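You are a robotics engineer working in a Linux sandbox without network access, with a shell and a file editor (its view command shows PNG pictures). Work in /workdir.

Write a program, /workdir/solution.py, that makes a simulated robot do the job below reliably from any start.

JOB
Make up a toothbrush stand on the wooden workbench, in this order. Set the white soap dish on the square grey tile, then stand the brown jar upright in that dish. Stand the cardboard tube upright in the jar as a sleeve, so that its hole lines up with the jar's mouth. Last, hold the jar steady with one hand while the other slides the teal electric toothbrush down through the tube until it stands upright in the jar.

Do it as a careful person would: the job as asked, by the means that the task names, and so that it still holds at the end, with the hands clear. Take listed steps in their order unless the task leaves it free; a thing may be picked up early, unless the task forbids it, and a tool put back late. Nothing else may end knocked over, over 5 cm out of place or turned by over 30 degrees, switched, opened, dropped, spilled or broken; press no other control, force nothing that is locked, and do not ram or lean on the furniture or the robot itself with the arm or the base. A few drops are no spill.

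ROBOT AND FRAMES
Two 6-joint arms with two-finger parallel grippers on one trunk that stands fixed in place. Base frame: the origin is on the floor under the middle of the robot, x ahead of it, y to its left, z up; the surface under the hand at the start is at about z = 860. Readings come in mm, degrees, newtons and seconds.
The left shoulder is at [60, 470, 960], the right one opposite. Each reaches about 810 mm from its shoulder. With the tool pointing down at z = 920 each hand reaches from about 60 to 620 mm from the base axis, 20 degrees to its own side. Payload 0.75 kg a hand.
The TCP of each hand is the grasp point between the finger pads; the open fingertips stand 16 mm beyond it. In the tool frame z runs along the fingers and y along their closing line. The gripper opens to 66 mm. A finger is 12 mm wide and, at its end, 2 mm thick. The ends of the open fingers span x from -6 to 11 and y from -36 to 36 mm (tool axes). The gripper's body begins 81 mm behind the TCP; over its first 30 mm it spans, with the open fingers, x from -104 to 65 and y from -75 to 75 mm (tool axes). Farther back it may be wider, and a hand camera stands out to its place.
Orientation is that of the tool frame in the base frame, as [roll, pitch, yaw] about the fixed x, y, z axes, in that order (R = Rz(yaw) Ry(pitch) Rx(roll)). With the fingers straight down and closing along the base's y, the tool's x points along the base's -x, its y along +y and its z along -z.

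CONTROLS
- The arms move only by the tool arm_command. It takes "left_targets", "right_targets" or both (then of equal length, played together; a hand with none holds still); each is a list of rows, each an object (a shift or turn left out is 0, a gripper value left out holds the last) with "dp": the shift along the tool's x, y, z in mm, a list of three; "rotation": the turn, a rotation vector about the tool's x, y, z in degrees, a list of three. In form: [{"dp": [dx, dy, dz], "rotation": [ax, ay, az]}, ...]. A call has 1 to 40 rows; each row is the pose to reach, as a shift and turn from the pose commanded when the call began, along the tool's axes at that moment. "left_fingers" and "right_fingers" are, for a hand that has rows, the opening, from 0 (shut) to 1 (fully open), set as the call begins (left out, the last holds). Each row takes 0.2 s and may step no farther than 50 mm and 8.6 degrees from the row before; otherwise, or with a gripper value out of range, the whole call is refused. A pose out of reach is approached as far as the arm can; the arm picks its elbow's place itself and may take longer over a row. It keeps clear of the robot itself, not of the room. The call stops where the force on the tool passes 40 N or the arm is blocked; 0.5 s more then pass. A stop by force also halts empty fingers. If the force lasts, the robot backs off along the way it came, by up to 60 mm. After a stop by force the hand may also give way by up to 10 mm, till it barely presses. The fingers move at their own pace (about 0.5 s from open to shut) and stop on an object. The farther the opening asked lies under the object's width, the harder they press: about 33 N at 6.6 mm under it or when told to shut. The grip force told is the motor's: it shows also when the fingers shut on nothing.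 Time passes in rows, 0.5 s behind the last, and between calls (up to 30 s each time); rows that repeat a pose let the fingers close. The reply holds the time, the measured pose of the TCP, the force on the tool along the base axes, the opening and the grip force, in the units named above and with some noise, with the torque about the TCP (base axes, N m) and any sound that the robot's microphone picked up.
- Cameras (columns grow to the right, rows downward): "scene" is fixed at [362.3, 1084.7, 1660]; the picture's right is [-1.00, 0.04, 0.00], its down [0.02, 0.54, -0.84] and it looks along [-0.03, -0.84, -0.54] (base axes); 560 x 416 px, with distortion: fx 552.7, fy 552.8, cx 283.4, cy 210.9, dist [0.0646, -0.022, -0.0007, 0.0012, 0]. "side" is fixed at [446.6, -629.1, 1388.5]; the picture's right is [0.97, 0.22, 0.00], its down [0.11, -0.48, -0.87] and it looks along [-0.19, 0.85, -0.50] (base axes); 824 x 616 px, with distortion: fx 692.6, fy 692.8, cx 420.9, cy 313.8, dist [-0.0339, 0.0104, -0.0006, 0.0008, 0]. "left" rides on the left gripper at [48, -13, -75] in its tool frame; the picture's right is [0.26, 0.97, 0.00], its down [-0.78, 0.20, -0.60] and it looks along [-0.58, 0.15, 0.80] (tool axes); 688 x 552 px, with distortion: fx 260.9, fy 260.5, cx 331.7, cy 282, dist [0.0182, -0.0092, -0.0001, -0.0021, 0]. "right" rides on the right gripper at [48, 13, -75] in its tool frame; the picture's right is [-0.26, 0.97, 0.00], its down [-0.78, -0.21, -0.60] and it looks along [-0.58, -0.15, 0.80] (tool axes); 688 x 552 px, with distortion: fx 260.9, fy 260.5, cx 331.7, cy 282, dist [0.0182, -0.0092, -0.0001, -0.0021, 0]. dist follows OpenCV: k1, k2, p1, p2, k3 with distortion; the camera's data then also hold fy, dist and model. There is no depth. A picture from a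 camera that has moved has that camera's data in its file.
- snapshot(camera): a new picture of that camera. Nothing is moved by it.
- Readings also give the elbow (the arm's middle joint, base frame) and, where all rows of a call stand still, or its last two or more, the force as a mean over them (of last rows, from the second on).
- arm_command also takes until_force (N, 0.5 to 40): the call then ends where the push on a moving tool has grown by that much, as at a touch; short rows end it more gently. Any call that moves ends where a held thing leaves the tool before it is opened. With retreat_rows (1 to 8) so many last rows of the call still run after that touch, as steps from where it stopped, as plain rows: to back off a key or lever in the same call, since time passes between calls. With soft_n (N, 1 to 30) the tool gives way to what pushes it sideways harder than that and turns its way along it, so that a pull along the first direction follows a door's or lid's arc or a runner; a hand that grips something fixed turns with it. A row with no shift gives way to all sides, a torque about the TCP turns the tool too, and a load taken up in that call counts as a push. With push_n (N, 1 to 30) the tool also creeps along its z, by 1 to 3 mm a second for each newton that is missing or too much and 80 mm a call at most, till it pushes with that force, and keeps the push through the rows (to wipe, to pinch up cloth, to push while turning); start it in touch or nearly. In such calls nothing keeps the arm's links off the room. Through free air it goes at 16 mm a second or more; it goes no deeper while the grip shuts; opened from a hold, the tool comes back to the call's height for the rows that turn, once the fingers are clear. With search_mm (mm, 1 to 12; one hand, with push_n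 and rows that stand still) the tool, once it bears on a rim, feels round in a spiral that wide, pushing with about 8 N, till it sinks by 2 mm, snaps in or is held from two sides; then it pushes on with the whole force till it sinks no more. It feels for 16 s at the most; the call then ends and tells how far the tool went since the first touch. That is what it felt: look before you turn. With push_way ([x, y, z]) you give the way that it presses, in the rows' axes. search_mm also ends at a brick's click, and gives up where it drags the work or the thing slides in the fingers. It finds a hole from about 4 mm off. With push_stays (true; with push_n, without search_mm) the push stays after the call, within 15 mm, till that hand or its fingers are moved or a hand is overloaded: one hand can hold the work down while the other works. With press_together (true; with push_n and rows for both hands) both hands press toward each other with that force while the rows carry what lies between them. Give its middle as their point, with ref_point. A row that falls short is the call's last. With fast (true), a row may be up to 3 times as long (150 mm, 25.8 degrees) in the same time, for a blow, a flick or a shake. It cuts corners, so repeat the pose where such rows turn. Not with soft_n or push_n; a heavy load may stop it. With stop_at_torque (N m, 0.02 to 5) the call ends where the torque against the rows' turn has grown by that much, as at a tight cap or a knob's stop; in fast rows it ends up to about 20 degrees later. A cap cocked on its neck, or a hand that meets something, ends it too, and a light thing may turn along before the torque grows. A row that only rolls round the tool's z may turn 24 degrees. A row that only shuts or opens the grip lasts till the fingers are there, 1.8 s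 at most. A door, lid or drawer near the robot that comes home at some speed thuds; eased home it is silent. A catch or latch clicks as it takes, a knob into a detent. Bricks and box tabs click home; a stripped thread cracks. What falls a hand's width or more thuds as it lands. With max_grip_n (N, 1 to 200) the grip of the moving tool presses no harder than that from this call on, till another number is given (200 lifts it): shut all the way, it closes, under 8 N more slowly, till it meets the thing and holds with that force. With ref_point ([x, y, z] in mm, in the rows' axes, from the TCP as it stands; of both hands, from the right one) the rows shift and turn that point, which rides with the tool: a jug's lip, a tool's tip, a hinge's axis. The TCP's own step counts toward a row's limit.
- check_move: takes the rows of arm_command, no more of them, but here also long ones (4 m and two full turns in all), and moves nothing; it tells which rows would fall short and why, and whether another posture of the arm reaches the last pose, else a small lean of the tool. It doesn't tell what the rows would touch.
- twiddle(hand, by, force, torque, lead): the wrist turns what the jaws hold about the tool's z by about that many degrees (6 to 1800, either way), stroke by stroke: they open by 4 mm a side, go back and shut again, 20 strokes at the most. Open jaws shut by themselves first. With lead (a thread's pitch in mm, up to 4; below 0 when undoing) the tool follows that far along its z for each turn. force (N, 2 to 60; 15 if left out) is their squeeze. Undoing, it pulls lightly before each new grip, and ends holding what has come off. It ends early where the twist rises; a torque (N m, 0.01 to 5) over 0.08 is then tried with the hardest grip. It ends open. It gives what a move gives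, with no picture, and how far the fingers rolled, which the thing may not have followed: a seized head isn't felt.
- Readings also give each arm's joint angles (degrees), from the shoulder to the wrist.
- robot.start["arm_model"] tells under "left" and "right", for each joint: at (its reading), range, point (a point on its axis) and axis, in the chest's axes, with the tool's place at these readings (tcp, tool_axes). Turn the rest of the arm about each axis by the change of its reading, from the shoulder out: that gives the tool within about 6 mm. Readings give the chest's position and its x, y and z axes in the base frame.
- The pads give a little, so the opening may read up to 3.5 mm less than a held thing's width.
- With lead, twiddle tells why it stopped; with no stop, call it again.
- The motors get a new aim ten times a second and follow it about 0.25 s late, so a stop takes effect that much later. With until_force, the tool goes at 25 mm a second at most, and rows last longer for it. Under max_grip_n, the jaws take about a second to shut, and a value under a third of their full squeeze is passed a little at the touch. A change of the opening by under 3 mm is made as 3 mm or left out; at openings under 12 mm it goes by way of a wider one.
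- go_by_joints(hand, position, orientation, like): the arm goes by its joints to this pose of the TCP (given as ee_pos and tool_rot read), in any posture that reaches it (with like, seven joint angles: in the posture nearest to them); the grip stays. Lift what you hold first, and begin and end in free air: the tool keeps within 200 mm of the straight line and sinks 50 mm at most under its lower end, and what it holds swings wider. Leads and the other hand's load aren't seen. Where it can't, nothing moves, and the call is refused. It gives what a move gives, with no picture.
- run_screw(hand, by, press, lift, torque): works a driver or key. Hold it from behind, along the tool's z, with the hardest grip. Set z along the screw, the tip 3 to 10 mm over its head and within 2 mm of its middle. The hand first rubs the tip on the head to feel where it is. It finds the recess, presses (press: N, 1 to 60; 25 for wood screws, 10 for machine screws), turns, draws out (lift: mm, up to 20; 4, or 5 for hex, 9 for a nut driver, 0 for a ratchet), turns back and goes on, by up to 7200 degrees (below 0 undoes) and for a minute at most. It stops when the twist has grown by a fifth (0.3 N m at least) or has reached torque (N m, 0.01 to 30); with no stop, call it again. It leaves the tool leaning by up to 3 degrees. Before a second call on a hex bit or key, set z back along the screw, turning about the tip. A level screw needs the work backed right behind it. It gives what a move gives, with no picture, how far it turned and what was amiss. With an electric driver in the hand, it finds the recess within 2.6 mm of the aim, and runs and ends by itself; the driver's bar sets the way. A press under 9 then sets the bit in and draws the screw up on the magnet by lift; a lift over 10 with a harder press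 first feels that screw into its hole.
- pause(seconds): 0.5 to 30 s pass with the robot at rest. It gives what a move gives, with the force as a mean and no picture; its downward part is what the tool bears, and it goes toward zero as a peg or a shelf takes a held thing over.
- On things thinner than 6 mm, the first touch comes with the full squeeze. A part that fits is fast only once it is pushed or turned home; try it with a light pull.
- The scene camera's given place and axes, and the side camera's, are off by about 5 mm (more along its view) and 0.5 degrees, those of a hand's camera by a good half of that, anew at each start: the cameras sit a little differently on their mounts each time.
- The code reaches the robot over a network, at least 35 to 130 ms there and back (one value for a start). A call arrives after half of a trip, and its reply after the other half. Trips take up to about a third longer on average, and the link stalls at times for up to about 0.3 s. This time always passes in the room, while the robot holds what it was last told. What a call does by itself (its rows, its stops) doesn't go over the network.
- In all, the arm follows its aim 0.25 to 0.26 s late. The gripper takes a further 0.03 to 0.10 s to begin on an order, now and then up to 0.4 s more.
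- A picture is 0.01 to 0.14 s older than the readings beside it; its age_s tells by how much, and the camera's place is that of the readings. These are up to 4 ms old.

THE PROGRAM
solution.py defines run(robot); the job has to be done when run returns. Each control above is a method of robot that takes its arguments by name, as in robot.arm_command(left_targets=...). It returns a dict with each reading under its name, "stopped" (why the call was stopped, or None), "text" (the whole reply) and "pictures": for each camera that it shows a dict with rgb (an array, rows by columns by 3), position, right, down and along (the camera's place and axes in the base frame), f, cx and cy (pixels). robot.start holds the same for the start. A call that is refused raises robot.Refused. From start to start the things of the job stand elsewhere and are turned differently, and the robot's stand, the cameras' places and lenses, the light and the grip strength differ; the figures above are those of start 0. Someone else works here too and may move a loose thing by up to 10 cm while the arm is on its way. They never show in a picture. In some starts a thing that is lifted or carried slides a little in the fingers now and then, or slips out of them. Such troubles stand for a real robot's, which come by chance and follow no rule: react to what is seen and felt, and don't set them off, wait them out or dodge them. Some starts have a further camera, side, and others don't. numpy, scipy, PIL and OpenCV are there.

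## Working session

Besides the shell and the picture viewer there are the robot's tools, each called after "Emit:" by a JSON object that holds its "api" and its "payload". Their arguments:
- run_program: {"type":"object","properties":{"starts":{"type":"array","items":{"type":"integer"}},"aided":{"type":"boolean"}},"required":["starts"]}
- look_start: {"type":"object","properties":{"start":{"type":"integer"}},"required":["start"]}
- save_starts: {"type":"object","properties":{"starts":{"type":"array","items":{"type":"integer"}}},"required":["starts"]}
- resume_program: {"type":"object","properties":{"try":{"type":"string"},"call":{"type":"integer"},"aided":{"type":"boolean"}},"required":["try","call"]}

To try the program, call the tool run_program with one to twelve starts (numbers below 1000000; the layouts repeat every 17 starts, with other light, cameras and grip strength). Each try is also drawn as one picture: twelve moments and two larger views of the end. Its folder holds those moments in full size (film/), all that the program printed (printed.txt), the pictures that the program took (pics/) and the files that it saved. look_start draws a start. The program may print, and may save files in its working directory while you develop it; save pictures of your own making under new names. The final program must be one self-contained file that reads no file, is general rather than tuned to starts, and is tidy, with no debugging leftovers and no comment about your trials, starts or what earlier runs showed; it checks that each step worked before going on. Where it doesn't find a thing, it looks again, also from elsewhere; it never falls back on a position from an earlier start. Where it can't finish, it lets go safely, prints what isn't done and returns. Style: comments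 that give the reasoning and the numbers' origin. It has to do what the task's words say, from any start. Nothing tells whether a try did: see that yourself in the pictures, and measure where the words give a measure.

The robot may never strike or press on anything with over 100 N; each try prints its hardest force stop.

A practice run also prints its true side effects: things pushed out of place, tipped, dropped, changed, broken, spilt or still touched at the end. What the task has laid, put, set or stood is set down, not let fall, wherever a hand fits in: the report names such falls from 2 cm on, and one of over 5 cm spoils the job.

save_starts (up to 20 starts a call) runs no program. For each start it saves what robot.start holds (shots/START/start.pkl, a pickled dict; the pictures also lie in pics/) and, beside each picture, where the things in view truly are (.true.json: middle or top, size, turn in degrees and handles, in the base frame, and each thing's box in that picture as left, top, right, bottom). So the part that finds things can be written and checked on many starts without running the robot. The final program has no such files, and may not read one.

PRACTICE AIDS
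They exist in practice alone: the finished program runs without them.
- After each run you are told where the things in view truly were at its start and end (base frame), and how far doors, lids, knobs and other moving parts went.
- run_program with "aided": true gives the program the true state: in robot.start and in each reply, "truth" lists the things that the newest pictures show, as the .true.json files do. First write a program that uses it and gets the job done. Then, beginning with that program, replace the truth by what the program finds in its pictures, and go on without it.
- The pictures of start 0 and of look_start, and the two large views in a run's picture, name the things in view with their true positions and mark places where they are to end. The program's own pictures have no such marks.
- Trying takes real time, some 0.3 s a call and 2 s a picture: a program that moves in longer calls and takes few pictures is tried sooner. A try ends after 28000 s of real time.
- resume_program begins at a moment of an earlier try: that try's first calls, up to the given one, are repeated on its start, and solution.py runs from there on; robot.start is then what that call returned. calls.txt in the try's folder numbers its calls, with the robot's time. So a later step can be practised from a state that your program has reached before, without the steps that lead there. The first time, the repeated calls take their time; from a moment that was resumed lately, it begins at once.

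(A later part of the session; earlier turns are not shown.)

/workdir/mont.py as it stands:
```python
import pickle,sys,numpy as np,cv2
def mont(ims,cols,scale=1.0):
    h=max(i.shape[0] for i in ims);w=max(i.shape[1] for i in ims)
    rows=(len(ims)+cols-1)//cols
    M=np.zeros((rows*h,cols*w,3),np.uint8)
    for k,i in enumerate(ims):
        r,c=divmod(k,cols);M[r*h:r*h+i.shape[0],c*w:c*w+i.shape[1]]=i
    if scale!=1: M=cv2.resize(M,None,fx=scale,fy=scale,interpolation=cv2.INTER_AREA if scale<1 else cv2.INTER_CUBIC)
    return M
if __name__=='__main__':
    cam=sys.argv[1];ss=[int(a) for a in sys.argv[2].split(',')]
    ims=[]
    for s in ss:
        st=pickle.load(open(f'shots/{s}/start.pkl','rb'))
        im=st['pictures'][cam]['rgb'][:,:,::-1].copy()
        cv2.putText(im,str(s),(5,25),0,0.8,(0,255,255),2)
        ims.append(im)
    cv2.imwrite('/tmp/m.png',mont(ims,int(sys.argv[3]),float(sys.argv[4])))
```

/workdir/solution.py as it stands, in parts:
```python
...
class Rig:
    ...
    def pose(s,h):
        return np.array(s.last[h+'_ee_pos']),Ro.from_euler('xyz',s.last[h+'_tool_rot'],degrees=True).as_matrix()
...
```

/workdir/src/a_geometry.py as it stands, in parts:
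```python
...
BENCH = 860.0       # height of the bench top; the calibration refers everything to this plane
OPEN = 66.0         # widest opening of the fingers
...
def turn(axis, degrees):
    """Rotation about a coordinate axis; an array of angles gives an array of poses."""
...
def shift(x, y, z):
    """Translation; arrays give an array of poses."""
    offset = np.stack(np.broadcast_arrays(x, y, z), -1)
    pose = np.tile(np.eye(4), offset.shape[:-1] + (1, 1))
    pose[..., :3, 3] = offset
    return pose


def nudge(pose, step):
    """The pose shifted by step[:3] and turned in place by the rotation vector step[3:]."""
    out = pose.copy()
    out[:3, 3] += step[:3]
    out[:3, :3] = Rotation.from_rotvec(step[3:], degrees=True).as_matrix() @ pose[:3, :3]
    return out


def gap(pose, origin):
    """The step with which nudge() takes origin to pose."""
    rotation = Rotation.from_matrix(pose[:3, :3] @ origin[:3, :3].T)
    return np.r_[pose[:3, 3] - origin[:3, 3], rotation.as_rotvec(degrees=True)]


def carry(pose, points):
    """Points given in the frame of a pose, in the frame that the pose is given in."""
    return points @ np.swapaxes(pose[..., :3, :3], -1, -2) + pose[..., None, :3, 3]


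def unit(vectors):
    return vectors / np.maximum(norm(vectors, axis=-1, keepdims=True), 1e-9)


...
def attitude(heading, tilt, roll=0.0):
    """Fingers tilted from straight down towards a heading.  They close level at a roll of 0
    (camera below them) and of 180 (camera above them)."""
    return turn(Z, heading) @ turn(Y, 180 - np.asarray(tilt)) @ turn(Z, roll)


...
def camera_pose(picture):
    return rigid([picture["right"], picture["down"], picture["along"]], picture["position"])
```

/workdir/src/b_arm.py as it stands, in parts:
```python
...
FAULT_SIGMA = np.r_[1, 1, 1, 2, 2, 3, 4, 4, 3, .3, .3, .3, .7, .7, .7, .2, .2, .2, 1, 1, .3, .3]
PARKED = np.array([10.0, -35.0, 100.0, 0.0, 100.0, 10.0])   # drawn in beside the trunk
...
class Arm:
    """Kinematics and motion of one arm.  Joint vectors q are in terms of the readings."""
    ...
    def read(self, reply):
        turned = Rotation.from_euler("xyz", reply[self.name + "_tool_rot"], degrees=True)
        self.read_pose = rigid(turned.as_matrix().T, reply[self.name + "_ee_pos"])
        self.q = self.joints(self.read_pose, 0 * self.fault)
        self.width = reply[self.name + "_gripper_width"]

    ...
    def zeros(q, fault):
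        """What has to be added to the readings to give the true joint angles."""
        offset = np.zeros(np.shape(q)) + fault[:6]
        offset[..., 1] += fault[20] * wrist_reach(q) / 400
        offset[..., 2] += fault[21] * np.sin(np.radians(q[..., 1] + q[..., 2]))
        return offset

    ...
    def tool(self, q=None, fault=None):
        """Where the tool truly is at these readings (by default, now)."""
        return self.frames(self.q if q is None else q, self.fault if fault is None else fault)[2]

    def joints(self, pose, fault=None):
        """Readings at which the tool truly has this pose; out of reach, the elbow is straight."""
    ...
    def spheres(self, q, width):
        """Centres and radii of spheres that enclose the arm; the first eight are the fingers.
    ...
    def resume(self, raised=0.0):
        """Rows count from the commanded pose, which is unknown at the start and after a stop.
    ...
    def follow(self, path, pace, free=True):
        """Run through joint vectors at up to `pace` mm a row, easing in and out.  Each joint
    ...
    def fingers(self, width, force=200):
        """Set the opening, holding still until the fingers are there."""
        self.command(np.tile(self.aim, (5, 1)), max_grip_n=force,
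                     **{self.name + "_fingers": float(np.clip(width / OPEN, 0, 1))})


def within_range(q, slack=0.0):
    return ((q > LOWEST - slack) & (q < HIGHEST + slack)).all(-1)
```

```bash
cd /workdir; cat > src/c_views.py <<'E'

# --------------------------------------------------------------------------------- pictures

# One finger in the tool frame, y counted outwards from its pad, measured in the hand cameras'
# pictures: two convex parts that cover it, and its two long straight edges.
FINGER_PARTS = (
    np.array([(8, 0, 17), (-2, 0, 16), (-28, 7, -56), (19, 26, -39), (-28, 30, -56),
              (21, 7, -42)], float),
    np.array([(x, y, z) for y in (7, 30) for x, z in
              ((21, -40), (28, -50), (28, -57), (23, -68), (-19, -62), (-19, -85))], float))
FINGER_EDGES = (np.linspace((-3.3, 0.4, 11.3), (-26.6, 7.0, -52.5), 24),
                np.linspace((15.3, 17.5, -20.4), (8.7, 1.9, 13.7), 14))


def sample(image, pixels, outside=None):
    """Bilinear values of an image at a two-dimensional array of pixel positions."""
    border = {"borderMode": cv2.BORDER_REPLICATE} if outside is None else {"borderValue": outside}
    return cv2.remap(image, pixels.astype(np.float32), None, cv2.INTER_LINEAR, **border)


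class View:
    """A picture, and the pose from which it was truly taken."""

    def __init__(self, picture, arm):
        self.picture, self.arm = picture, arm
        self.given = camera_pose(picture)
        # Logarithms make a contrast the same in light and in shade; 12 keeps black calm.
        self.colour = np.log(cv2.GaussianBlur(np.float32(picture["rgb"]), (0, 0), 0.7) + 12)
        self.robot = np.zeros(self.colour.shape[:2], np.float32)     # 1 where the robot shows
        self.covered = self.robot.copy()                             # 1 where things show
        self.grain = self.slope = None
        if arm:
            self.q = arm.joints(self.given @ inv(arm.given_mount), 0 * arm.fault)
        self.pose = self.expected()

    def expected(self, change=0.0):
        """The pose according to the readings and to what is known of the arm's faults."""
        if not self.arm:
            return self.given.copy()
        return self.arm.tool(self.q, self.arm.fault + change) @ self.arm.mount

    def local(self, points):
        return (points - self.pose[:3, 3]) @ self.pose[:3, :3]

    def pixels(self, local):
        """Pixels of points in the camera's frame, by OpenCV's lens model."""
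        p = self.picture
        k1, k2, p1, p2, k3 = p["dist"]
        depth = np.maximum(local[..., Z], 1.0)
        x, y = (local[..., X] / depth).clip(-6, 6), (local[..., Y] / depth).clip(-6, 6)
        r2 = np.minimum(x * x + y * y, 3.5)     # the model holds only within the picture
        radial = 1 + r2 * (k1 + r2 * (k2 + r2 * k3))
        return np.stack([p["f"] * (x * radial + 2 * p1 * x * y + p2 * (r2 + 2 * x * x)) + p["cx"],
                         p["fy"] * (y * radial + 2 * p2 * x * y + p1 * (r2 + 2 * y * y)) + p["cy"]],
                        -1)

    def project(self, points):
        return self.pixels(self.local(points))

    def blot(self, mask, local):
        """Mark the convex hull of points in the camera's frame."""
        local = local[local[:, Z] > 5]
        if len(local) > 2:
            cv2.fillConvexPoly(mask, cv2.convexHull(np.int32(self.pixels(local))), 1)

    def mask_robot(self, postures):
        """Mark the arms, given as {arm: (q, opening)}."""
        ball = unit(np.array([p for p in itertools.product((-1, 0, 1), repeat=3) if any(p)]))
        for arm, (q, width) in postures.items():
            centres, radii = arm.spheres(q, width)
            first = 0
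            if arm is self.arm:
                first = 16      # the own hand has a finer model, and most of it is behind us
                for part, side in itertools.product(FINGER_PARTS, (-1, 1)):
                    points = (part + (0, width / 2, 0)) * (1, side, 1)
                    self.blot(self.robot, carry(inv(arm.mount), points))
            for centre, radius in zip(centres[first:], radii[first:]):
                self.blot(self.robot, self.local(centre + 1.15 * radius * ball))
        self.robot = cv2.dilate(self.robot, np.ones((7, 7), np.uint8))


def fit_mount(arm, views):
    """Find how the camera sits on the hand, from the outlines of the open fingers.  In the mean
    of several pictures they stand dark against an even background."""
    image = np.mean([view.colour.mean(2) for view in views], 0)
    edges = [((edge + (0, OPEN / 2, 0)) * (1, side, 1))[::side]
             for edge in FINGER_EDGES for side in (-1, 1)]
    sigma, change = np.array([2.5, 2.5, 2.5, .3, .3, .3]), np.zeros(6)

    def outline(step):
        return [views[0].pixels(carry(inv(nudge(arm.given_mount, step)), edge)) for edge in edges]

    for reach in (22, 14, 8, 5, 3):
        at = np.vstack(outline(change))
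        out = np.vstack([unit(np.gradient(e, axis=0))[:, ::-1] * (-1, 1) for e in outline(change)])
        offsets = np.arange(-reach, reach + 0.1, 0.25)
        across = at[:, None] + offsets[:, None] * out[:, None]
        rise = sample(image, across + 0.7 * out[:, None]) - sample(image, across - 0.7 * out[:, None])
        slope = np.transpose([((np.vstack(outline(change + e)) - at) * out).sum(1)
                              for e in np.eye(6)])
        step = np.zeros(6)
        for scale in (reach, reach / 3, max(0.5, reach / 8)):
            miss = offsets[rise.argmax(1)] - slope @ step
            weight = (rise.max(1) > 0.05) / (1 + (miss / scale) ** 2) ** 2
            step += np.linalg.solve(slope.T * weight @ slope + np.diag(sigma ** -2),
                                    slope.T @ (weight * miss) - (change + step) / sigma ** 2)
        change += step
    arm.mount = nudge(arm.given_mount, change)


class Grain:
    """The wood's pattern in one view, laid flat on the bench with `cell` mm to a pixel."""

    def __init__(self, view, cell):
        self.view, self.cell, self.pose = view, cell, view.pose.copy()
        # All of the bench that the arms can work over.
        x, y = np.meshgrid(np.arange(190, 650, cell), np.arange(-500, 560, cell), indexing="ij")
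        self.grid = np.stack([x, y, np.full_like(x, BENCH)], -1)
        local = view.local(self.grid)
        pixels, height = view.pixels(local), self.pose[Z, 3] - BENCH
        colour = cv2.GaussianBlur(view.colour, (0, 0), cell / 1.5 - 0.7)
        colour = sample(colour, pixels)
        good = (sample(view.robot + view.covered, pixels, 1) == 0) & (local[..., Z] > 30)
        # Seen at under 15 degrees, or with over 6 mm to a pixel, the grain is a smear.
        good &= height > 0.25 * norm(local, axis=-1)
        good &= local[..., Z] ** 2 < 6 * view.picture["f"] * height
        # Wood is redder than green and greener than blue; what is much less so is not wood.
        warmth = cv2.GaussianBlur(-np.diff(colour), (0, 0), 1.5)
        warm = good & (warmth > 0.12).all(-1)
        usual = np.median(warmth[warm], 0) if warm.any() else np.inf
        good &= (warmth > usual * np.array([0.6, 0.5])).all(-1) & (colour.mean(2) > 3.6)
        good = cv2.morphologyEx(np.uint8(good), cv2.MORPH_CLOSE, np.ones((7, 7), np.uint8))
        self.good = np.float32(cv2.erode(good, np.ones((9, 9), np.uint8)))
        fine, broad = (cv2.GaussianBlur(colour[..., 1] * self.good, (0, 0), sigma)
                       / (cv2.GaussianBlur(self.good, (0, 0), sigma) + 1e-4) for sigma in (1, 4))
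        self.pattern = np.tanh((fine - broad) / 0.06) * self.good

    def match(self, other, reach, half=14):
        """Patches found in both views within `reach` pixels: their rays in either camera, and
        a weight matrix for each, since a streak of grain tells its place only across itself."""
        shared = cv2.blur(self.good * other.good, (2 * half + 1,) * 2)
        wide, found = half + reach, []
        for i, j in itertools.product(*(range(wide, n - wide, half + 4) for n in shared.shape)):
            if shared[i, j] < 0.7:
                continue
            score = cv2.matchTemplate(
                other.pattern[i - wide:i + wide + 1, j - wide:j + wide + 1],
                self.pattern[i - half:i + half + 1, j - half:j + half + 1], cv2.TM_CCOEFF_NORMED)
            a, b = np.unravel_index(score.argmax(), score.shape)
            if score[a, b] < 0.6 or min(a, b) < 1 or max(a, b) == 2 * reach:
                continue
            s = score[a - 1:a + 2, b - 1:b + 2]
            mixed = (s[0, 2] + s[2, 0] - s[0, 0] - s[2, 2]) / 4
            bend = np.array([[2 * s[1, 1] - s[0, 1] - s[2, 1], mixed],
                             [mixed, 2 * s[1, 1] - s[1, 0] - s[1, 2]]])
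            if np.linalg.eigvalsh(bend)[0] < 0.004:
                continue
            peak = np.linalg.solve(bend, [s[2, 1] - s[0, 1], s[1, 2] - s[1, 0]]).clip(-2, 2) / 2
            spread = inv(bend * 6 / (1.05 - s[1, 1])) + 0.08 * np.eye(2)
            found.append((self.grid[i, j], np.r_[peak + (a - reach, b - reach), 0] * self.cell,
                          np.linalg.cholesky(inv(spread)).T / self.cell))
        if len(found) < 4:
            return []
        points, moved, weights = map(np.array, zip(*found))
        return [(self.view, carry(inv(self.pose), points),
                 other.view, carry(inv(other.pose), points + moved), weights)]


def on_bench(view, rays):
    """Where rays of a view meet the bench, and how that changes with a nudge of the view."""
    rays = rays @ view.pose[:3, :3].T
    rays = rays * (BENCH - view.pose[Z, 3]) / rays[:, Z:]
    slide = (np.eye(3) - rays[:, :, None] / rays[:, Z:, None] * (0, 0, 1))[:, :2]
    swing = np.radians(np.cross(rays[:, None], np.eye(3)))
    return (view.pose[:3, 3] + rays)[:, :2], np.concatenate([slide, slide @ swing], -1)


class Calibration:
    """One least-squares problem for the poses of all views and the faults of both arms."""

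    def __init__(self, arms, views):
        self.arms, self.views = arms, list(views)
        # From coarse to fine: at first a hand's picture may lie 50 mm off on the bench.
        for cell, reach in ((3.0, 18), (1.5, 12), (1.5, 5), (1.5, 3)):
            for view in views:
                view.grain = Grain(view, cell)
            self.links = [link for a, b in itertools.combinations(views, 2)
                          for link in a.grain.match(b.grain, reach)]
            self.adjust(np.geomspace(2 * reach, 1.5, 7))

    def add(self, view):
        """Locate a new view against the five that share most wood with it."""
        self.views.append(view)
        earlier = self.links
        for reach in (7, 3):
            view.grain = Grain(view, 1.5)
            others = sorted(self.views[:-1], key=lambda v: -(v.grain.good * view.grain.good).sum())
            fresh = [link for v in others[:5] for link in v.grain.match(view.grain, reach)]
            self.links = earlier + fresh
            self.adjust((1.5, 1.5), (2 * reach, reach), len(earlier))

    def adjust(self, scales, new_scales=None, first_new=np.inf):
        """Gauss-Newton steps; a patch that misses by more than `scale` sigma fades out."""
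        count = len(FAULT_SIGMA)
        slot = {arm: np.arange(count) + count * k for k, arm in enumerate(self.arms)}
        slot.update({view: np.arange(6) + 6 * k + 2 * count for k, view in enumerate(self.views)})
        for scale, new_scale in zip(scales, new_scales or scales):
            size = 2 * count + 6 * len(self.views)
            normal, pull = np.zeros((size, size)), np.zeros(size)

            def term(owners, slope, miss):
                index = np.concatenate([slot[owner] for owner in owners])
                normal[np.ix_(index, index)] += slope.T @ slope
                pull[index] -= slope.T @ miss

            for arm in self.arms:
                term([arm], np.diag(1 / FAULT_SIGMA), arm.fault / FAULT_SIGMA)
            for view in self.views:
                expected = view.expected()
                if not view.arm:    # the fixed cameras are given to about 5 mm and half a degree
                    sigma = np.repeat([5, 0.4], 3)
                    term([view], np.diag(1 / sigma), gap(view.pose, expected) / sigma)
                    continue
                if view.slope is None:
                    view.slope = np.transpose([gap(view.expected(e), expected)
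                                               for e in np.eye(count)])
                sigma = np.repeat([0.4, 0.08], 3)       # what the arm's model leaves unexplained
                term([view, view.arm], np.c_[np.eye(6), -view.slope] / sigma[:, None],
                     gap(view.pose, expected) / sigma)
            for k, (a, rays_a, b, rays_b, weights) in enumerate(self.links):
                (at_a, slope_a), (at_b, slope_b) = on_bench(a, rays_a), on_bench(b, rays_b)
                miss = weights @ (at_a - at_b)[:, :, None]
                limit = new_scale if k >= first_new else scale
                # 0.4, because patches overlap and each view is used in several pairs.
                trust = 0.4 / (1 + (miss ** 2).sum(1, keepdims=True) / limit ** 2)
                slope = weights @ np.concatenate([slope_a, -slope_b], -1)
                term([a, b], (trust * slope).reshape(-1, 12), (trust * miss).ravel())
            step = np.linalg.solve(normal, pull)
            for arm in self.arms:
                arm.fault += step[slot[arm]]
            for view in self.views:
                view.pose[:] = nudge(view.pose, step[slot[view]])

E
cat > dev/log.py <<'E'


# ---- development wrapper: logs every reply
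import pickle, time
_run = run
class _Log:
    def __init__(s, robot):
        s._r = robot; s.start = robot.start; s.Refused = robot.Refused; s.log = [('start', {}, robot.start)]
    def __getattr__(s, name):
        def call(**k):
            r = getattr(s._r, name)(**k); s.log.append((name, k, r)); return r
        return call
def run(robot):
    np.set_printoptions(suppress=True, precision=1, linewidth=200)
    g = _Log(robot)
    try: _run(g)
    finally: pickle.dump(g.log, open('log.pkl', 'wb'))
E
cat > dev/survey.py <<'E'
SURVEY = ((330, -380, 1140, 35, 10, 0), (400, -250, 1140, -10, 5, 0), (330, -90, 1140, 55, 25, 0),
          (430, -150, 1150, 20, 40, -130), (450, -240, 1150, 60, 40, 130))
def run(robot):
    arms=[Arm(robot,'left'),Arm(robot,'right')]
    for a in arms:
        a.resume(5); a.follow([PARKED],36)
    for c in robot.start['pictures']: robot.snapshot(camera=c)
    for a in arms:
        for x,y,z,h,t,r in SURVEY:
            q=a.joints(shift(x,y*a.side,z)@attitude(h*a.side,t,r*a.side)); a.follow([q],36); print((a.q-q).round(1),end='')
            robot.snapshot(camera=a.name)
        a.follow([PARKED],36)
E
cat src/a_geometry.py src/b_arm.py dev/survey.py dev/log.py > solution.py
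```

```text
(no output)
```

Emit:
{"api": "run_program", "payload": {"starts": [0,2], "aided": true}}

```text
start 0: the program ran to its end; ended at 57 s after 30 calls; force stops 0; side effects: none; picture: runs/005_start0/film.png
truly, at the start (base frame, mm): soap dish middle [337.0, -115.0, 871.0], turned 115.0 degrees; spare floor tile middle [432.0, 163.0, 864.0], turned 61.0 degrees; refill jar middle [370.0, 4.0, 897.0], turned 7.0 degrees; cardboard roll core middle [375.0, 320.0, 880.0], turned 90.0 degrees; electric toothbrush middle [455.0, 355.0, 971.0], turned 161.0 degrees; soap blank middle [537.0, -25.0, 869.0], turned -126.0 degrees; soap end middle [571.0, 200.0, 865.0], turned -114.0 degrees; scaled tap aerator middle [580.0, 350.0, 867.0], turned -90.0 degrees; soap blank middle [562.0, -135.0, 869.0], turned -103.0 degrees; soap end middle [580.0, 140.0, 865.0], turned -64.0 degrees; tap aerator middle [589.0, 390.0, 867.0], turned -90.0 degrees; tap aerator middle [579.0, 430.0, 867.0], turned -90.0 degrees; soap blank middle [547.0, -220.0, 869.0], turned -62.0 degrees; soap end middle [582.0, 80.0, 865.0], turned -69.0 degrees; scaled shower rose middle [557.0, 530.0, 871.0], turned -90.0 degrees; travel soap case lid middle [525.0, -330.0, 891.0], turned to -0.0 degrees (shut 0.0, open 100.0)
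truly, at the end (base frame, mm): soap dish middle [337.0, -115.0, 871.0], turned 115.0 degrees; spare floor tile middle [432.0, 163.0, 864.0], turned 61.0 degrees; refill jar middle [370.0, 4.0, 897.0], turned 7.0 degrees; cardboard roll core middle [375.0, 320.0, 880.0], turned 90.0 degrees; electric toothbrush middle [455.0, 355.0, 971.0], turned 161.0 degrees; jaw of peg one middle [294.0, -485.0, 865.0], turned to -0.0 degrees (shut 0.0, open 16.0); spring clothes peg middle [301.0, -491.0, 865.0], turned -103.0 degrees; jaw of peg four middle [334.0, -486.0, 865.0], turned to -0.0 degrees (shut 0.0, open 16.0); spring clothes peg middle [341.0, -491.0, 865.0], turned -99.0 degrees; jaw of peg two middle [294.0, -586.0, 865.0], turned to -0.0 degrees (shut 0.0, open 16.0); spring clothes peg middle [301.0, -591.0, 865.0], turned -98.0 degrees; jaw of peg five middle [334.0, -586.0, 865.0], turned to -0.0 degrees (shut 0.0, open 16.0); spring clothes peg middle [341.0, -591.0, 865.0], turned -98.0 degrees; jaw of peg three middle [293.0, -686.0, 865.0], turned to -0.0 degrees (shut 0.0, open 16.0); spring clothes peg middle [301.0, -691.0, 865.0], turned -90.0 degrees; jaw of peg six middle [333.0, -687.0, 865.0], turned to -0.0 degrees (shut 0.0, open 16.0)
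truly, parts that move: travel soap case lid turns from 0 (shut) to 100 (open) degrees: -0 at the start, -0 to -0 on the way, -0 at the end; jaw of peg one turns from 0 (shut) to 16 (open) degrees: -0 at the start, -0 to -0 on the way, -0 at the end; jaw of peg four turns from 0 (shut) to 16 (open) degrees: -0 at the start, -0 to -0 on the way, -0 at the end; jaw of peg two turns from 0 (shut) to 16 (open) degrees: -0 at the start, -0 to -0 on the way, -0 at the end; jaw of peg five turns from 0 (shut) to 16 (open) degrees: -0 at the start, -0 to -0 on the way, -0 at the end; jaw of peg three turns from 0 (shut) to 16 (open) degrees: -0 at the start, -0 to -0 on the way, -0 at the end; soap press lever turns from 0 (shut) to 62 (open) degrees: -0 at the start, -0 to -0 on the way, -0 at the end; soap press die slides from 0 (shut) to 28 (open) mm: 0 at the start, 0 to 0 on the way, 0 at the end
[ 0.4  0.1  0.   0.  -0.2  0.6][-0.2 -0.1  0.2  0.2 -0.   0.2][-0.1 -0.4  0.3  0.2  0.2 -0.3][ 0.1 -0.3  0.5  0.  -0.4 -0.1][-0.2  0.1  0.   0.   0.  -0.2][-0.   0.   0.3 -0.1 -0.5 -0.4][ 0.  -0.  -0.1  0.  -0.2 -0.1][ 0.1 -0.4  0.2 -0.2  0.5  0.4][-0.2  0.   0.2  0.1 -0.1 -0.1][-0.1 -0.1  0.1 -0.3  0.1  0.4]

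start 2: the program ran to its end; ended at 54 s after 30 calls; force stops 0; side effects: none; picture: runs/005_start2/film.png
truly, at the start (base frame, mm): soap dish middle [270.0, -57.0, 871.0], turned 98.0 degrees; spare floor tile middle [301.0, 162.0, 864.0], turned 180.0 degrees; refill jar middle [434.0, -23.0, 897.0], turned -70.0 degrees; cardboard roll core middle [375.0, 320.0, 880.0], turned 90.0 degrees; electric toothbrush middle [497.0, 443.0, 971.0], turned -75.0 degrees; jaw of peg one middle [294.0, -485.0, 865.0], turned to -0.0 degrees (shut 0.0, open 16.0); spring clothes peg middle [301.0, -491.0, 865.0], turned -103.0 degrees; jaw of peg four middle [334.0, -486.0, 865.0], turned to -0.0 degrees (shut 0.0, open 16.0); spring clothes peg middle [341.0, -491.0, 865.0], turned -99.0 degrees; jaw of peg two middle [294.0, -586.0, 865.0], turned to -0.0 degrees (shut 0.0, open 16.0); spring clothes peg middle [301.0, -591.0, 865.0], turned -98.0 degrees; jaw of peg five middle [334.0, -586.0, 865.0], turned to -0.0 degrees (shut 0.0, open 16.0); spring clothes peg middle [341.0, -591.0, 865.0], turned -98.0 degrees; spring clothes peg middle [301.0, -691.0, 865.0], turned -90.0 degrees; jaw of peg three middle [293.0, -686.0, 865.0], turned to -0.0 degrees (shut 0.0, open 16.0); jaw of peg six middle [333.0, -687.0, 865.0], turned to -0.0 degrees (shut 0.0, open 16.0)
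truly, at the end (base frame, mm): soap dish middle [270.0, -57.0, 871.0], turned 98.0 degrees; spare floor tile middle [301.0, 162.0, 864.0], turned 180.0 degrees; refill jar middle [434.0, -23.0, 897.0], turned -70.0 degrees; cardboard roll core middle [375.0, 320.0, 880.0], turned 90.0 degrees; electric toothbrush middle [497.0, 443.0, 971.0], turned -75.0 degrees; jaw of peg one middle [294.0, -485.0, 865.0], turned to -0.0 degrees (shut 0.0, open 16.0); spring clothes peg middle [301.0, -491.0, 865.0], turned -103.0 degrees; jaw of peg four middle [334.0, -486.0, 865.0], turned to -0.0 degrees (shut 0.0, open 16.0); spring clothes peg middle [341.0, -491.0, 865.0], turned -99.0 degrees; jaw of peg two middle [294.0, -586.0, 865.0], turned to -0.0 degrees (shut 0.0, open 16.0); spring clothes peg middle [301.0, -591.0, 865.0], turned -98.0 degrees; jaw of peg five middle [334.0, -586.0, 865.0], turned to -0.0 degrees (shut 0.0, open 16.0); spring clothes peg middle [341.0, -591.0, 865.0], turned -98.0 degrees; jaw of peg three middle [293.0, -686.0, 865.0], turned to -0.0 degrees (shut 0.0, open 16.0); spring clothes peg middle [301.0, -691.0, 865.0], turned -90.0 degrees; travel soap case lid middle [525.0, -330.0, 891.0], turned to -0.0 degrees (shut 0.0, open 100.0)
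truly, parts that move: jaw of peg one turns from 0 (shut) to 16 (open) degrees: -0 at the start, -0 to -0 on the way, -0 at the end; jaw of peg four turns from 0 (shut) to 16 (open) degrees: -0 at the start, -0 to -0 on the way, -0 at the end; jaw of peg two turns from 0 (shut) to 16 (open) degrees: -0 at the start, -0 to -0 on the way, -0 at the end; jaw of peg five turns from 0 (shut) to 16 (open) degrees: -0 at the start, -0 to -0 on the way, -0 at the end; jaw of peg three turns from 0 (shut) to 16 (open) degrees: -0 at the start, -0 to -0 on the way, -0 at the end; jaw of peg six turns from 0 (shut) to 16 (open) degrees: -0 at the start, -0 to -0 on the way, -0 at the end; travel soap case lid turns from 0 (shut) to 100 (open) degrees: -0 at the start, -0 to -0 on the way, -0 at the end; soap press lever turns from 0 (shut) to 62 (open) degrees: -0 at the start, -0 to -0 on the way, -0 at the end
[-0.  -0.1  0.1  0.1 -0.  -0.1][-0.1 -0.1  0.1  0.1 -0.2 -0.3][ 0.2 -0.   0.  -0.1  0.1  0.1][-0.2 -0.   0.2 -0.5 -0.1 -0.1][-0.2  0.   0.  -0.1  0.5  0.1][-0.2  0.  -0.1  0.4 -0.  -0.1][ 0.2 -0.2  0.4 -0.1 -0.4  0.1][ 0.1 -0.2  0.2 -0.   0.1  0.3][ 0.   0.   0.2 -0.  -0.2  0.1][-0.1  0.1 -0.  -0.1  0.4  0.1]
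```

```bash
cd /workdir; cat > off.py <<'E'
import pickle,glob,time,sys,os
from mont import mont
def load_src(upto='z'):
    for f in sorted(glob.glob('/workdir/src/*.py')):
        if os.path.basename(f)[0]<=upto: exec(compile(open(f).read(),f,'exec'),globals())
load_src()
np.set_printoptions(suppress=True,precision=2,linewidth=200)
NAMES=dict(tile='spare floor tile',dish='soap dish',jar='refill jar',tube='cardboard roll core',brush='electric toothbrush')
def survey(d,n=99):
    L=pickle.load(open(d+'/log.pkl','rb'))
    class R: start=L[0][2]
    arms={h:Arm(R,h) for h in('left','right')}; V=[]
    for i,(nm,k,r) in enumerate(L):
        if 'left_ee_pos' in r:
            for a in arms.values(): a.read(r)
        for c,p in r.get('pictures',{}).items():
            if i==0 and c not in arms: continue
            if len(V)<n: v=View(p,arms.get(c)); v.post={a:(a.q,a.width) for a in arms.values()}; v.name=c; V.append(v)
    for a in arms.values(): fit_mount(a,[v for v in V if v.arm is a])
    for v in V: v.mask_robot(v.post); v.pose[:]=v.expected()
    T={t['name']:t for t in L[0][2]['truth']}
    return list(arms.values()),V,{k:T[n] for k,n in NAMES.items() if n in T}
def img(v,mask=True,s=1):
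    im=v.picture['rgb'][:,:,::-1].copy()
    if mask: im[v.robot>0,0]=140
    return cv2.resize(im,None,fx=s,fy=s,interpolation=cv2.INTER_CUBIC) if s!=1 else im
def dots(im,uv,col=(0,255,0),s=1,r=1):
    for u in uv.reshape(-1,2):
        if np.abs(u).max()<3000: cv2.circle(im,tuple(np.int32(((u+.5)*s-.5)*16)),int(r*12),col,-1,cv2.LINE_AA,4)
def stats(C):
    res={v:[] for v in C.views}
    for a,ra,b,rb,w in C.links:
        e=norm(on_bench(a,ra)[0]-on_bench(b,rb)[0],axis=1); res[a]+=list(e); res[b]+=list(e)
    for v in C.views: print(v.name[:2],len(res[v]),np.round(np.median(res[v]),2) if res[v] else '-',gap(v.pose,v.expected()).round(1) if not v.arm else np.round(norm(gap(v.pose,v.expected())[:3]),1),end=' | ')
    print()
E
cat > t12.py <<'E'
from off import *
for d in sys.argv[1:]:
    t=time.time(); arms,V,T=survey(d); t1=time.time(); C=Calibration(arms,V); print(d,'time',round(t1-t,1),round(time.time()-t1,1)); stats(C)
    for a in arms: print(a.fault.round(1),gap(a.mount,a.given_mount).round(1))
    ims=[]
    for v in V:
        im=img(v); t=T['tile']; P=carry(shift(*t['centre'])@turn(Z,t['yaw']),np.array([(x,y,4) for x in(-74,74) for y in(-74,74)])); dots(im,v.project(P),r=3); ims.append(cv2.resize(im,(520,410)))
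    cv2.imwrite('/tmp/m.png',mont(ims,4,.8))
E
python t12.py runs/005_start2 runs/005_start0
```

```text
runs/005_start2 time 0.3 11.2
ri 541 0.31 0.0 | le 933 0.33 0.1 | sc 1597 0.47 [ 0.2 -4.2 -1.3 -0.4 -0.3  0. ] | ri 747 0.37 0.2 | le 905 0.36 0.1 | si 1495 0.36 [-3.5 -0.5  1.9  0.2 -0.  -0.1] | le 793 0.41 0.1 | le 1039 0.34 0.2 | le 1121 0.38 0.2 | le 1342 0.42 0.1 | le 1080 0.39 0.1 | ri 736 0.45 0.2 | ri 722 0.43 0.2 | ri 1089 0.51 0.2 | ri 1062 0.54 0.3 | ri 892 0.47 0.2 | 
[-0.7  0.2  0.6  2.8 -0.3  1.3 -3.   2.9  0.6 -0.1 -0.5  0.1  0.3  0.1 -0.2  0.2  0.  -0.  -0.3  0.   0.   0.1] [-1.9 -0.3 -0.2 -0.   0.1 -0. ]
[-0.4 -0.6  0.7  1.   2.1 -2.8  5.1  0.1  0.   0.1  0.2 -0.  -0.3  0.1 -0.3 -0.1 -0.1 -0.   0.1  0.2 -0.   0.1] [-3.4 -1.5 -0.3 -0.1 -0.2  0.2]
runs/005_start0 time 0.4 9.9
ri 919 0.34 0.4 | le 609 0.4 0.1 | sc 1360 0.45 [ 2.9 -3.3  0.3 -0.1  0.1 -0. ] | ri 707 0.38 0.2 | le 629 0.41 0.1 | si 1235 0.35 [ 1.4  2.  -2.1  0.2  0.1 -0. ] | le 673 0.38 0.2 | le 740 0.37 0.2 | le 919 0.43 0.2 | le 1134 0.41 0.1 | le 934 0.32 0.2 | ri 581 0.38 0.3 | ri 753 0.34 0.3 | ri 982 0.36 0.2 | ri 1113 0.46 0.1 | ri 800 0.36 0.1 | 
[ 0.2  0.1  0.1 -0.6 -1.   1.5 -2.8 -0.3  0.8  0.  -0.2 -0.   0.4  0.4  0.   0.1  0.1 -0.   0.3  0.2  0.   0. ] [-0.5  0.6  0.7 -0.2  0.1 -0.2]
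[ 0.8 -0.1 -0.2 -3.   0.2  0.7  0.1  1.1  0.9 -0.3  0.3  0.1  0.1  0.3  0.1 -0.1 -0.   0.  -0.3 -0.4 -0.1 -0. ] [-3.1  0.1  2.   0.3 -0.1 -0.2]
```

View /tmp/m.png

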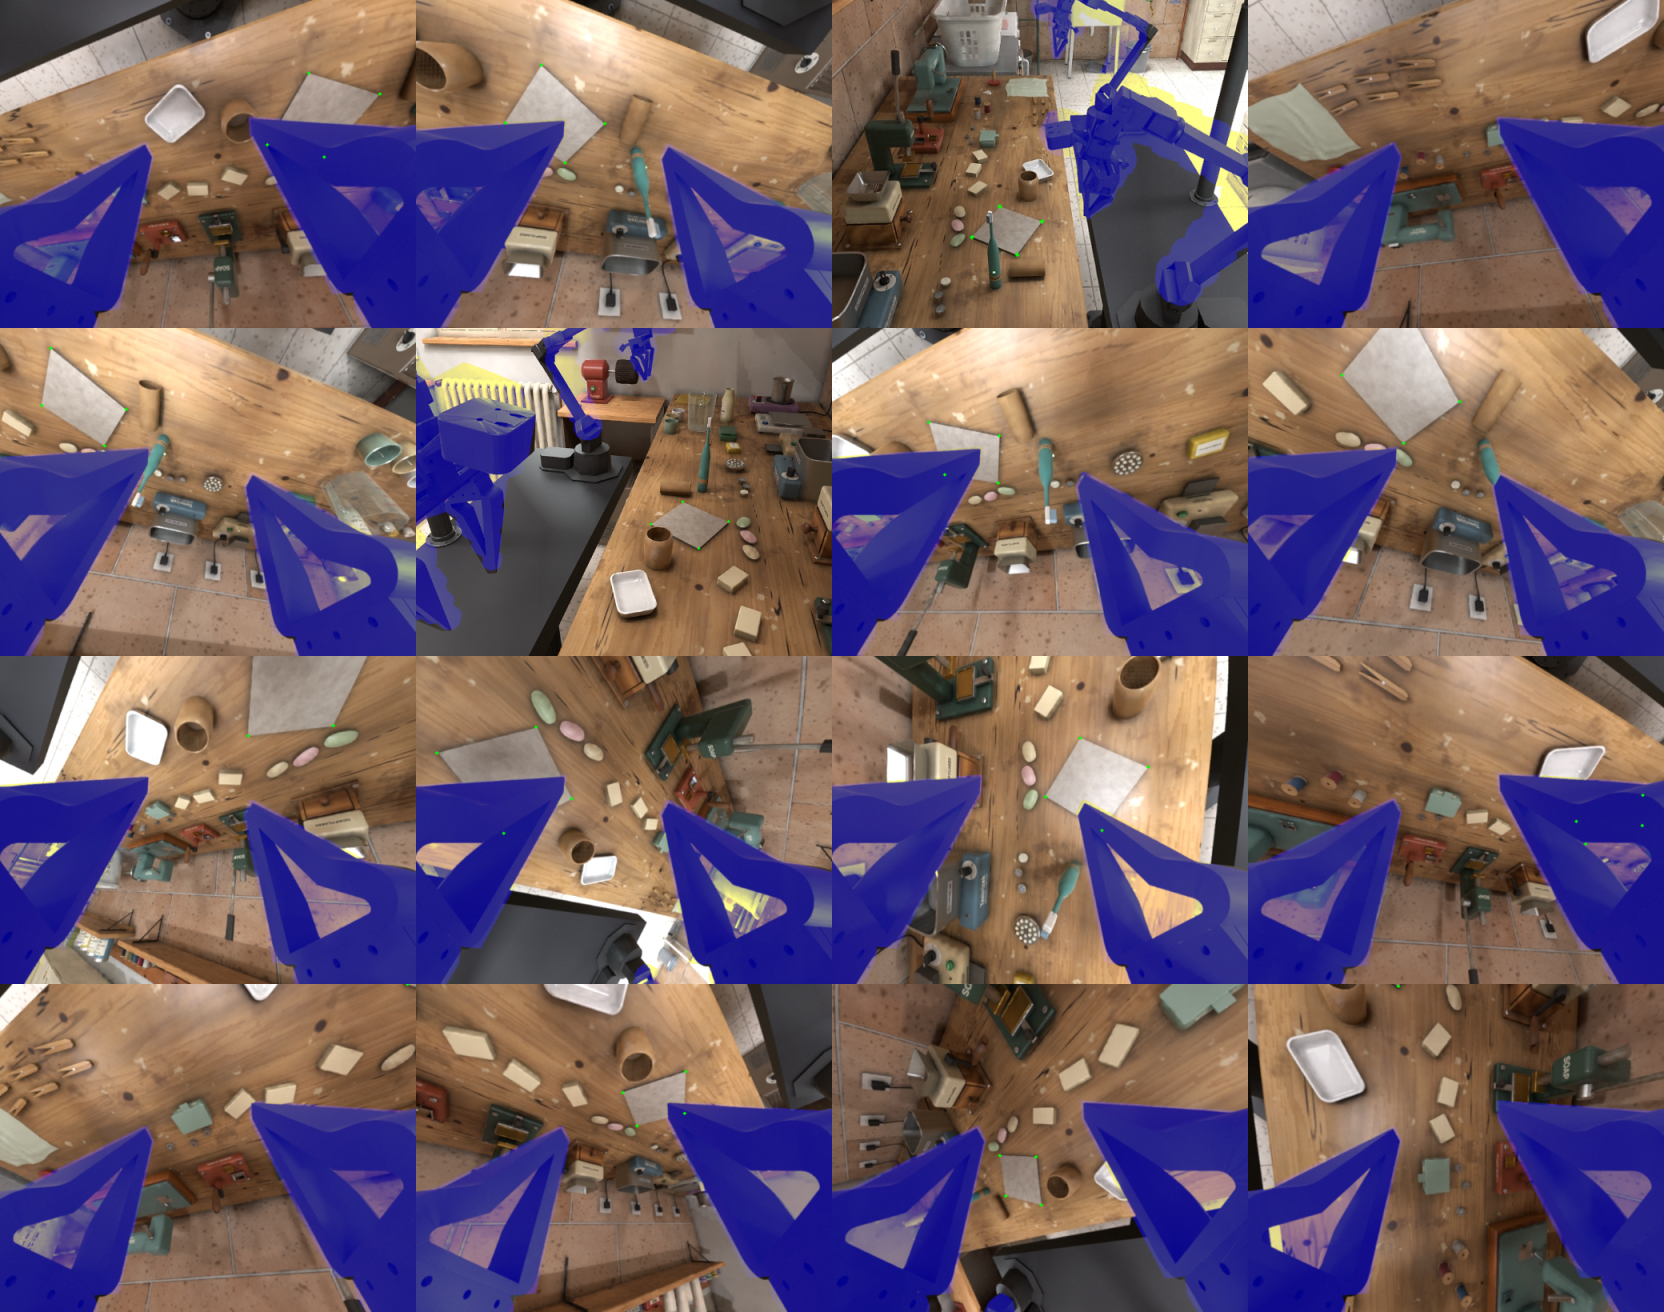

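```bash
cd /workdir; cat > dev/survey.py <<'E'
SURVEY = ((310, -330, 1140, 40, 5, 0), (380, -200, 1140, -5, 5, 0), (300, -60, 1140, 50, 20, 0),
          (430, -130, 1150, 20, 40, -130), (440, -150, 1150, 65, 40, 130))
def run(robot):
    arms=[Arm(robot,'left'),Arm(robot,'right')]
    for a in arms:
        a.resume(5); a.follow([PARKED],36)
    for c in robot.start['pictures']:
        if c in('scene','side'): robot.snapshot(camera=c)
    for a in arms:
        for x,y,z,h,t,r in SURVEY:
            q=a.joints(shift(x,y*a.side,z)@attitude(h*a.side,t,r*a.side)); assert within_range(q); a.follow([q],36)
            robot.snapshot(camera=a.name)
        a.follow([PARKED],36)
E
cat src/a_geometry.py src/b_arm.py dev/survey.py dev/log.py > solution.py
```

```text
(no output)
```

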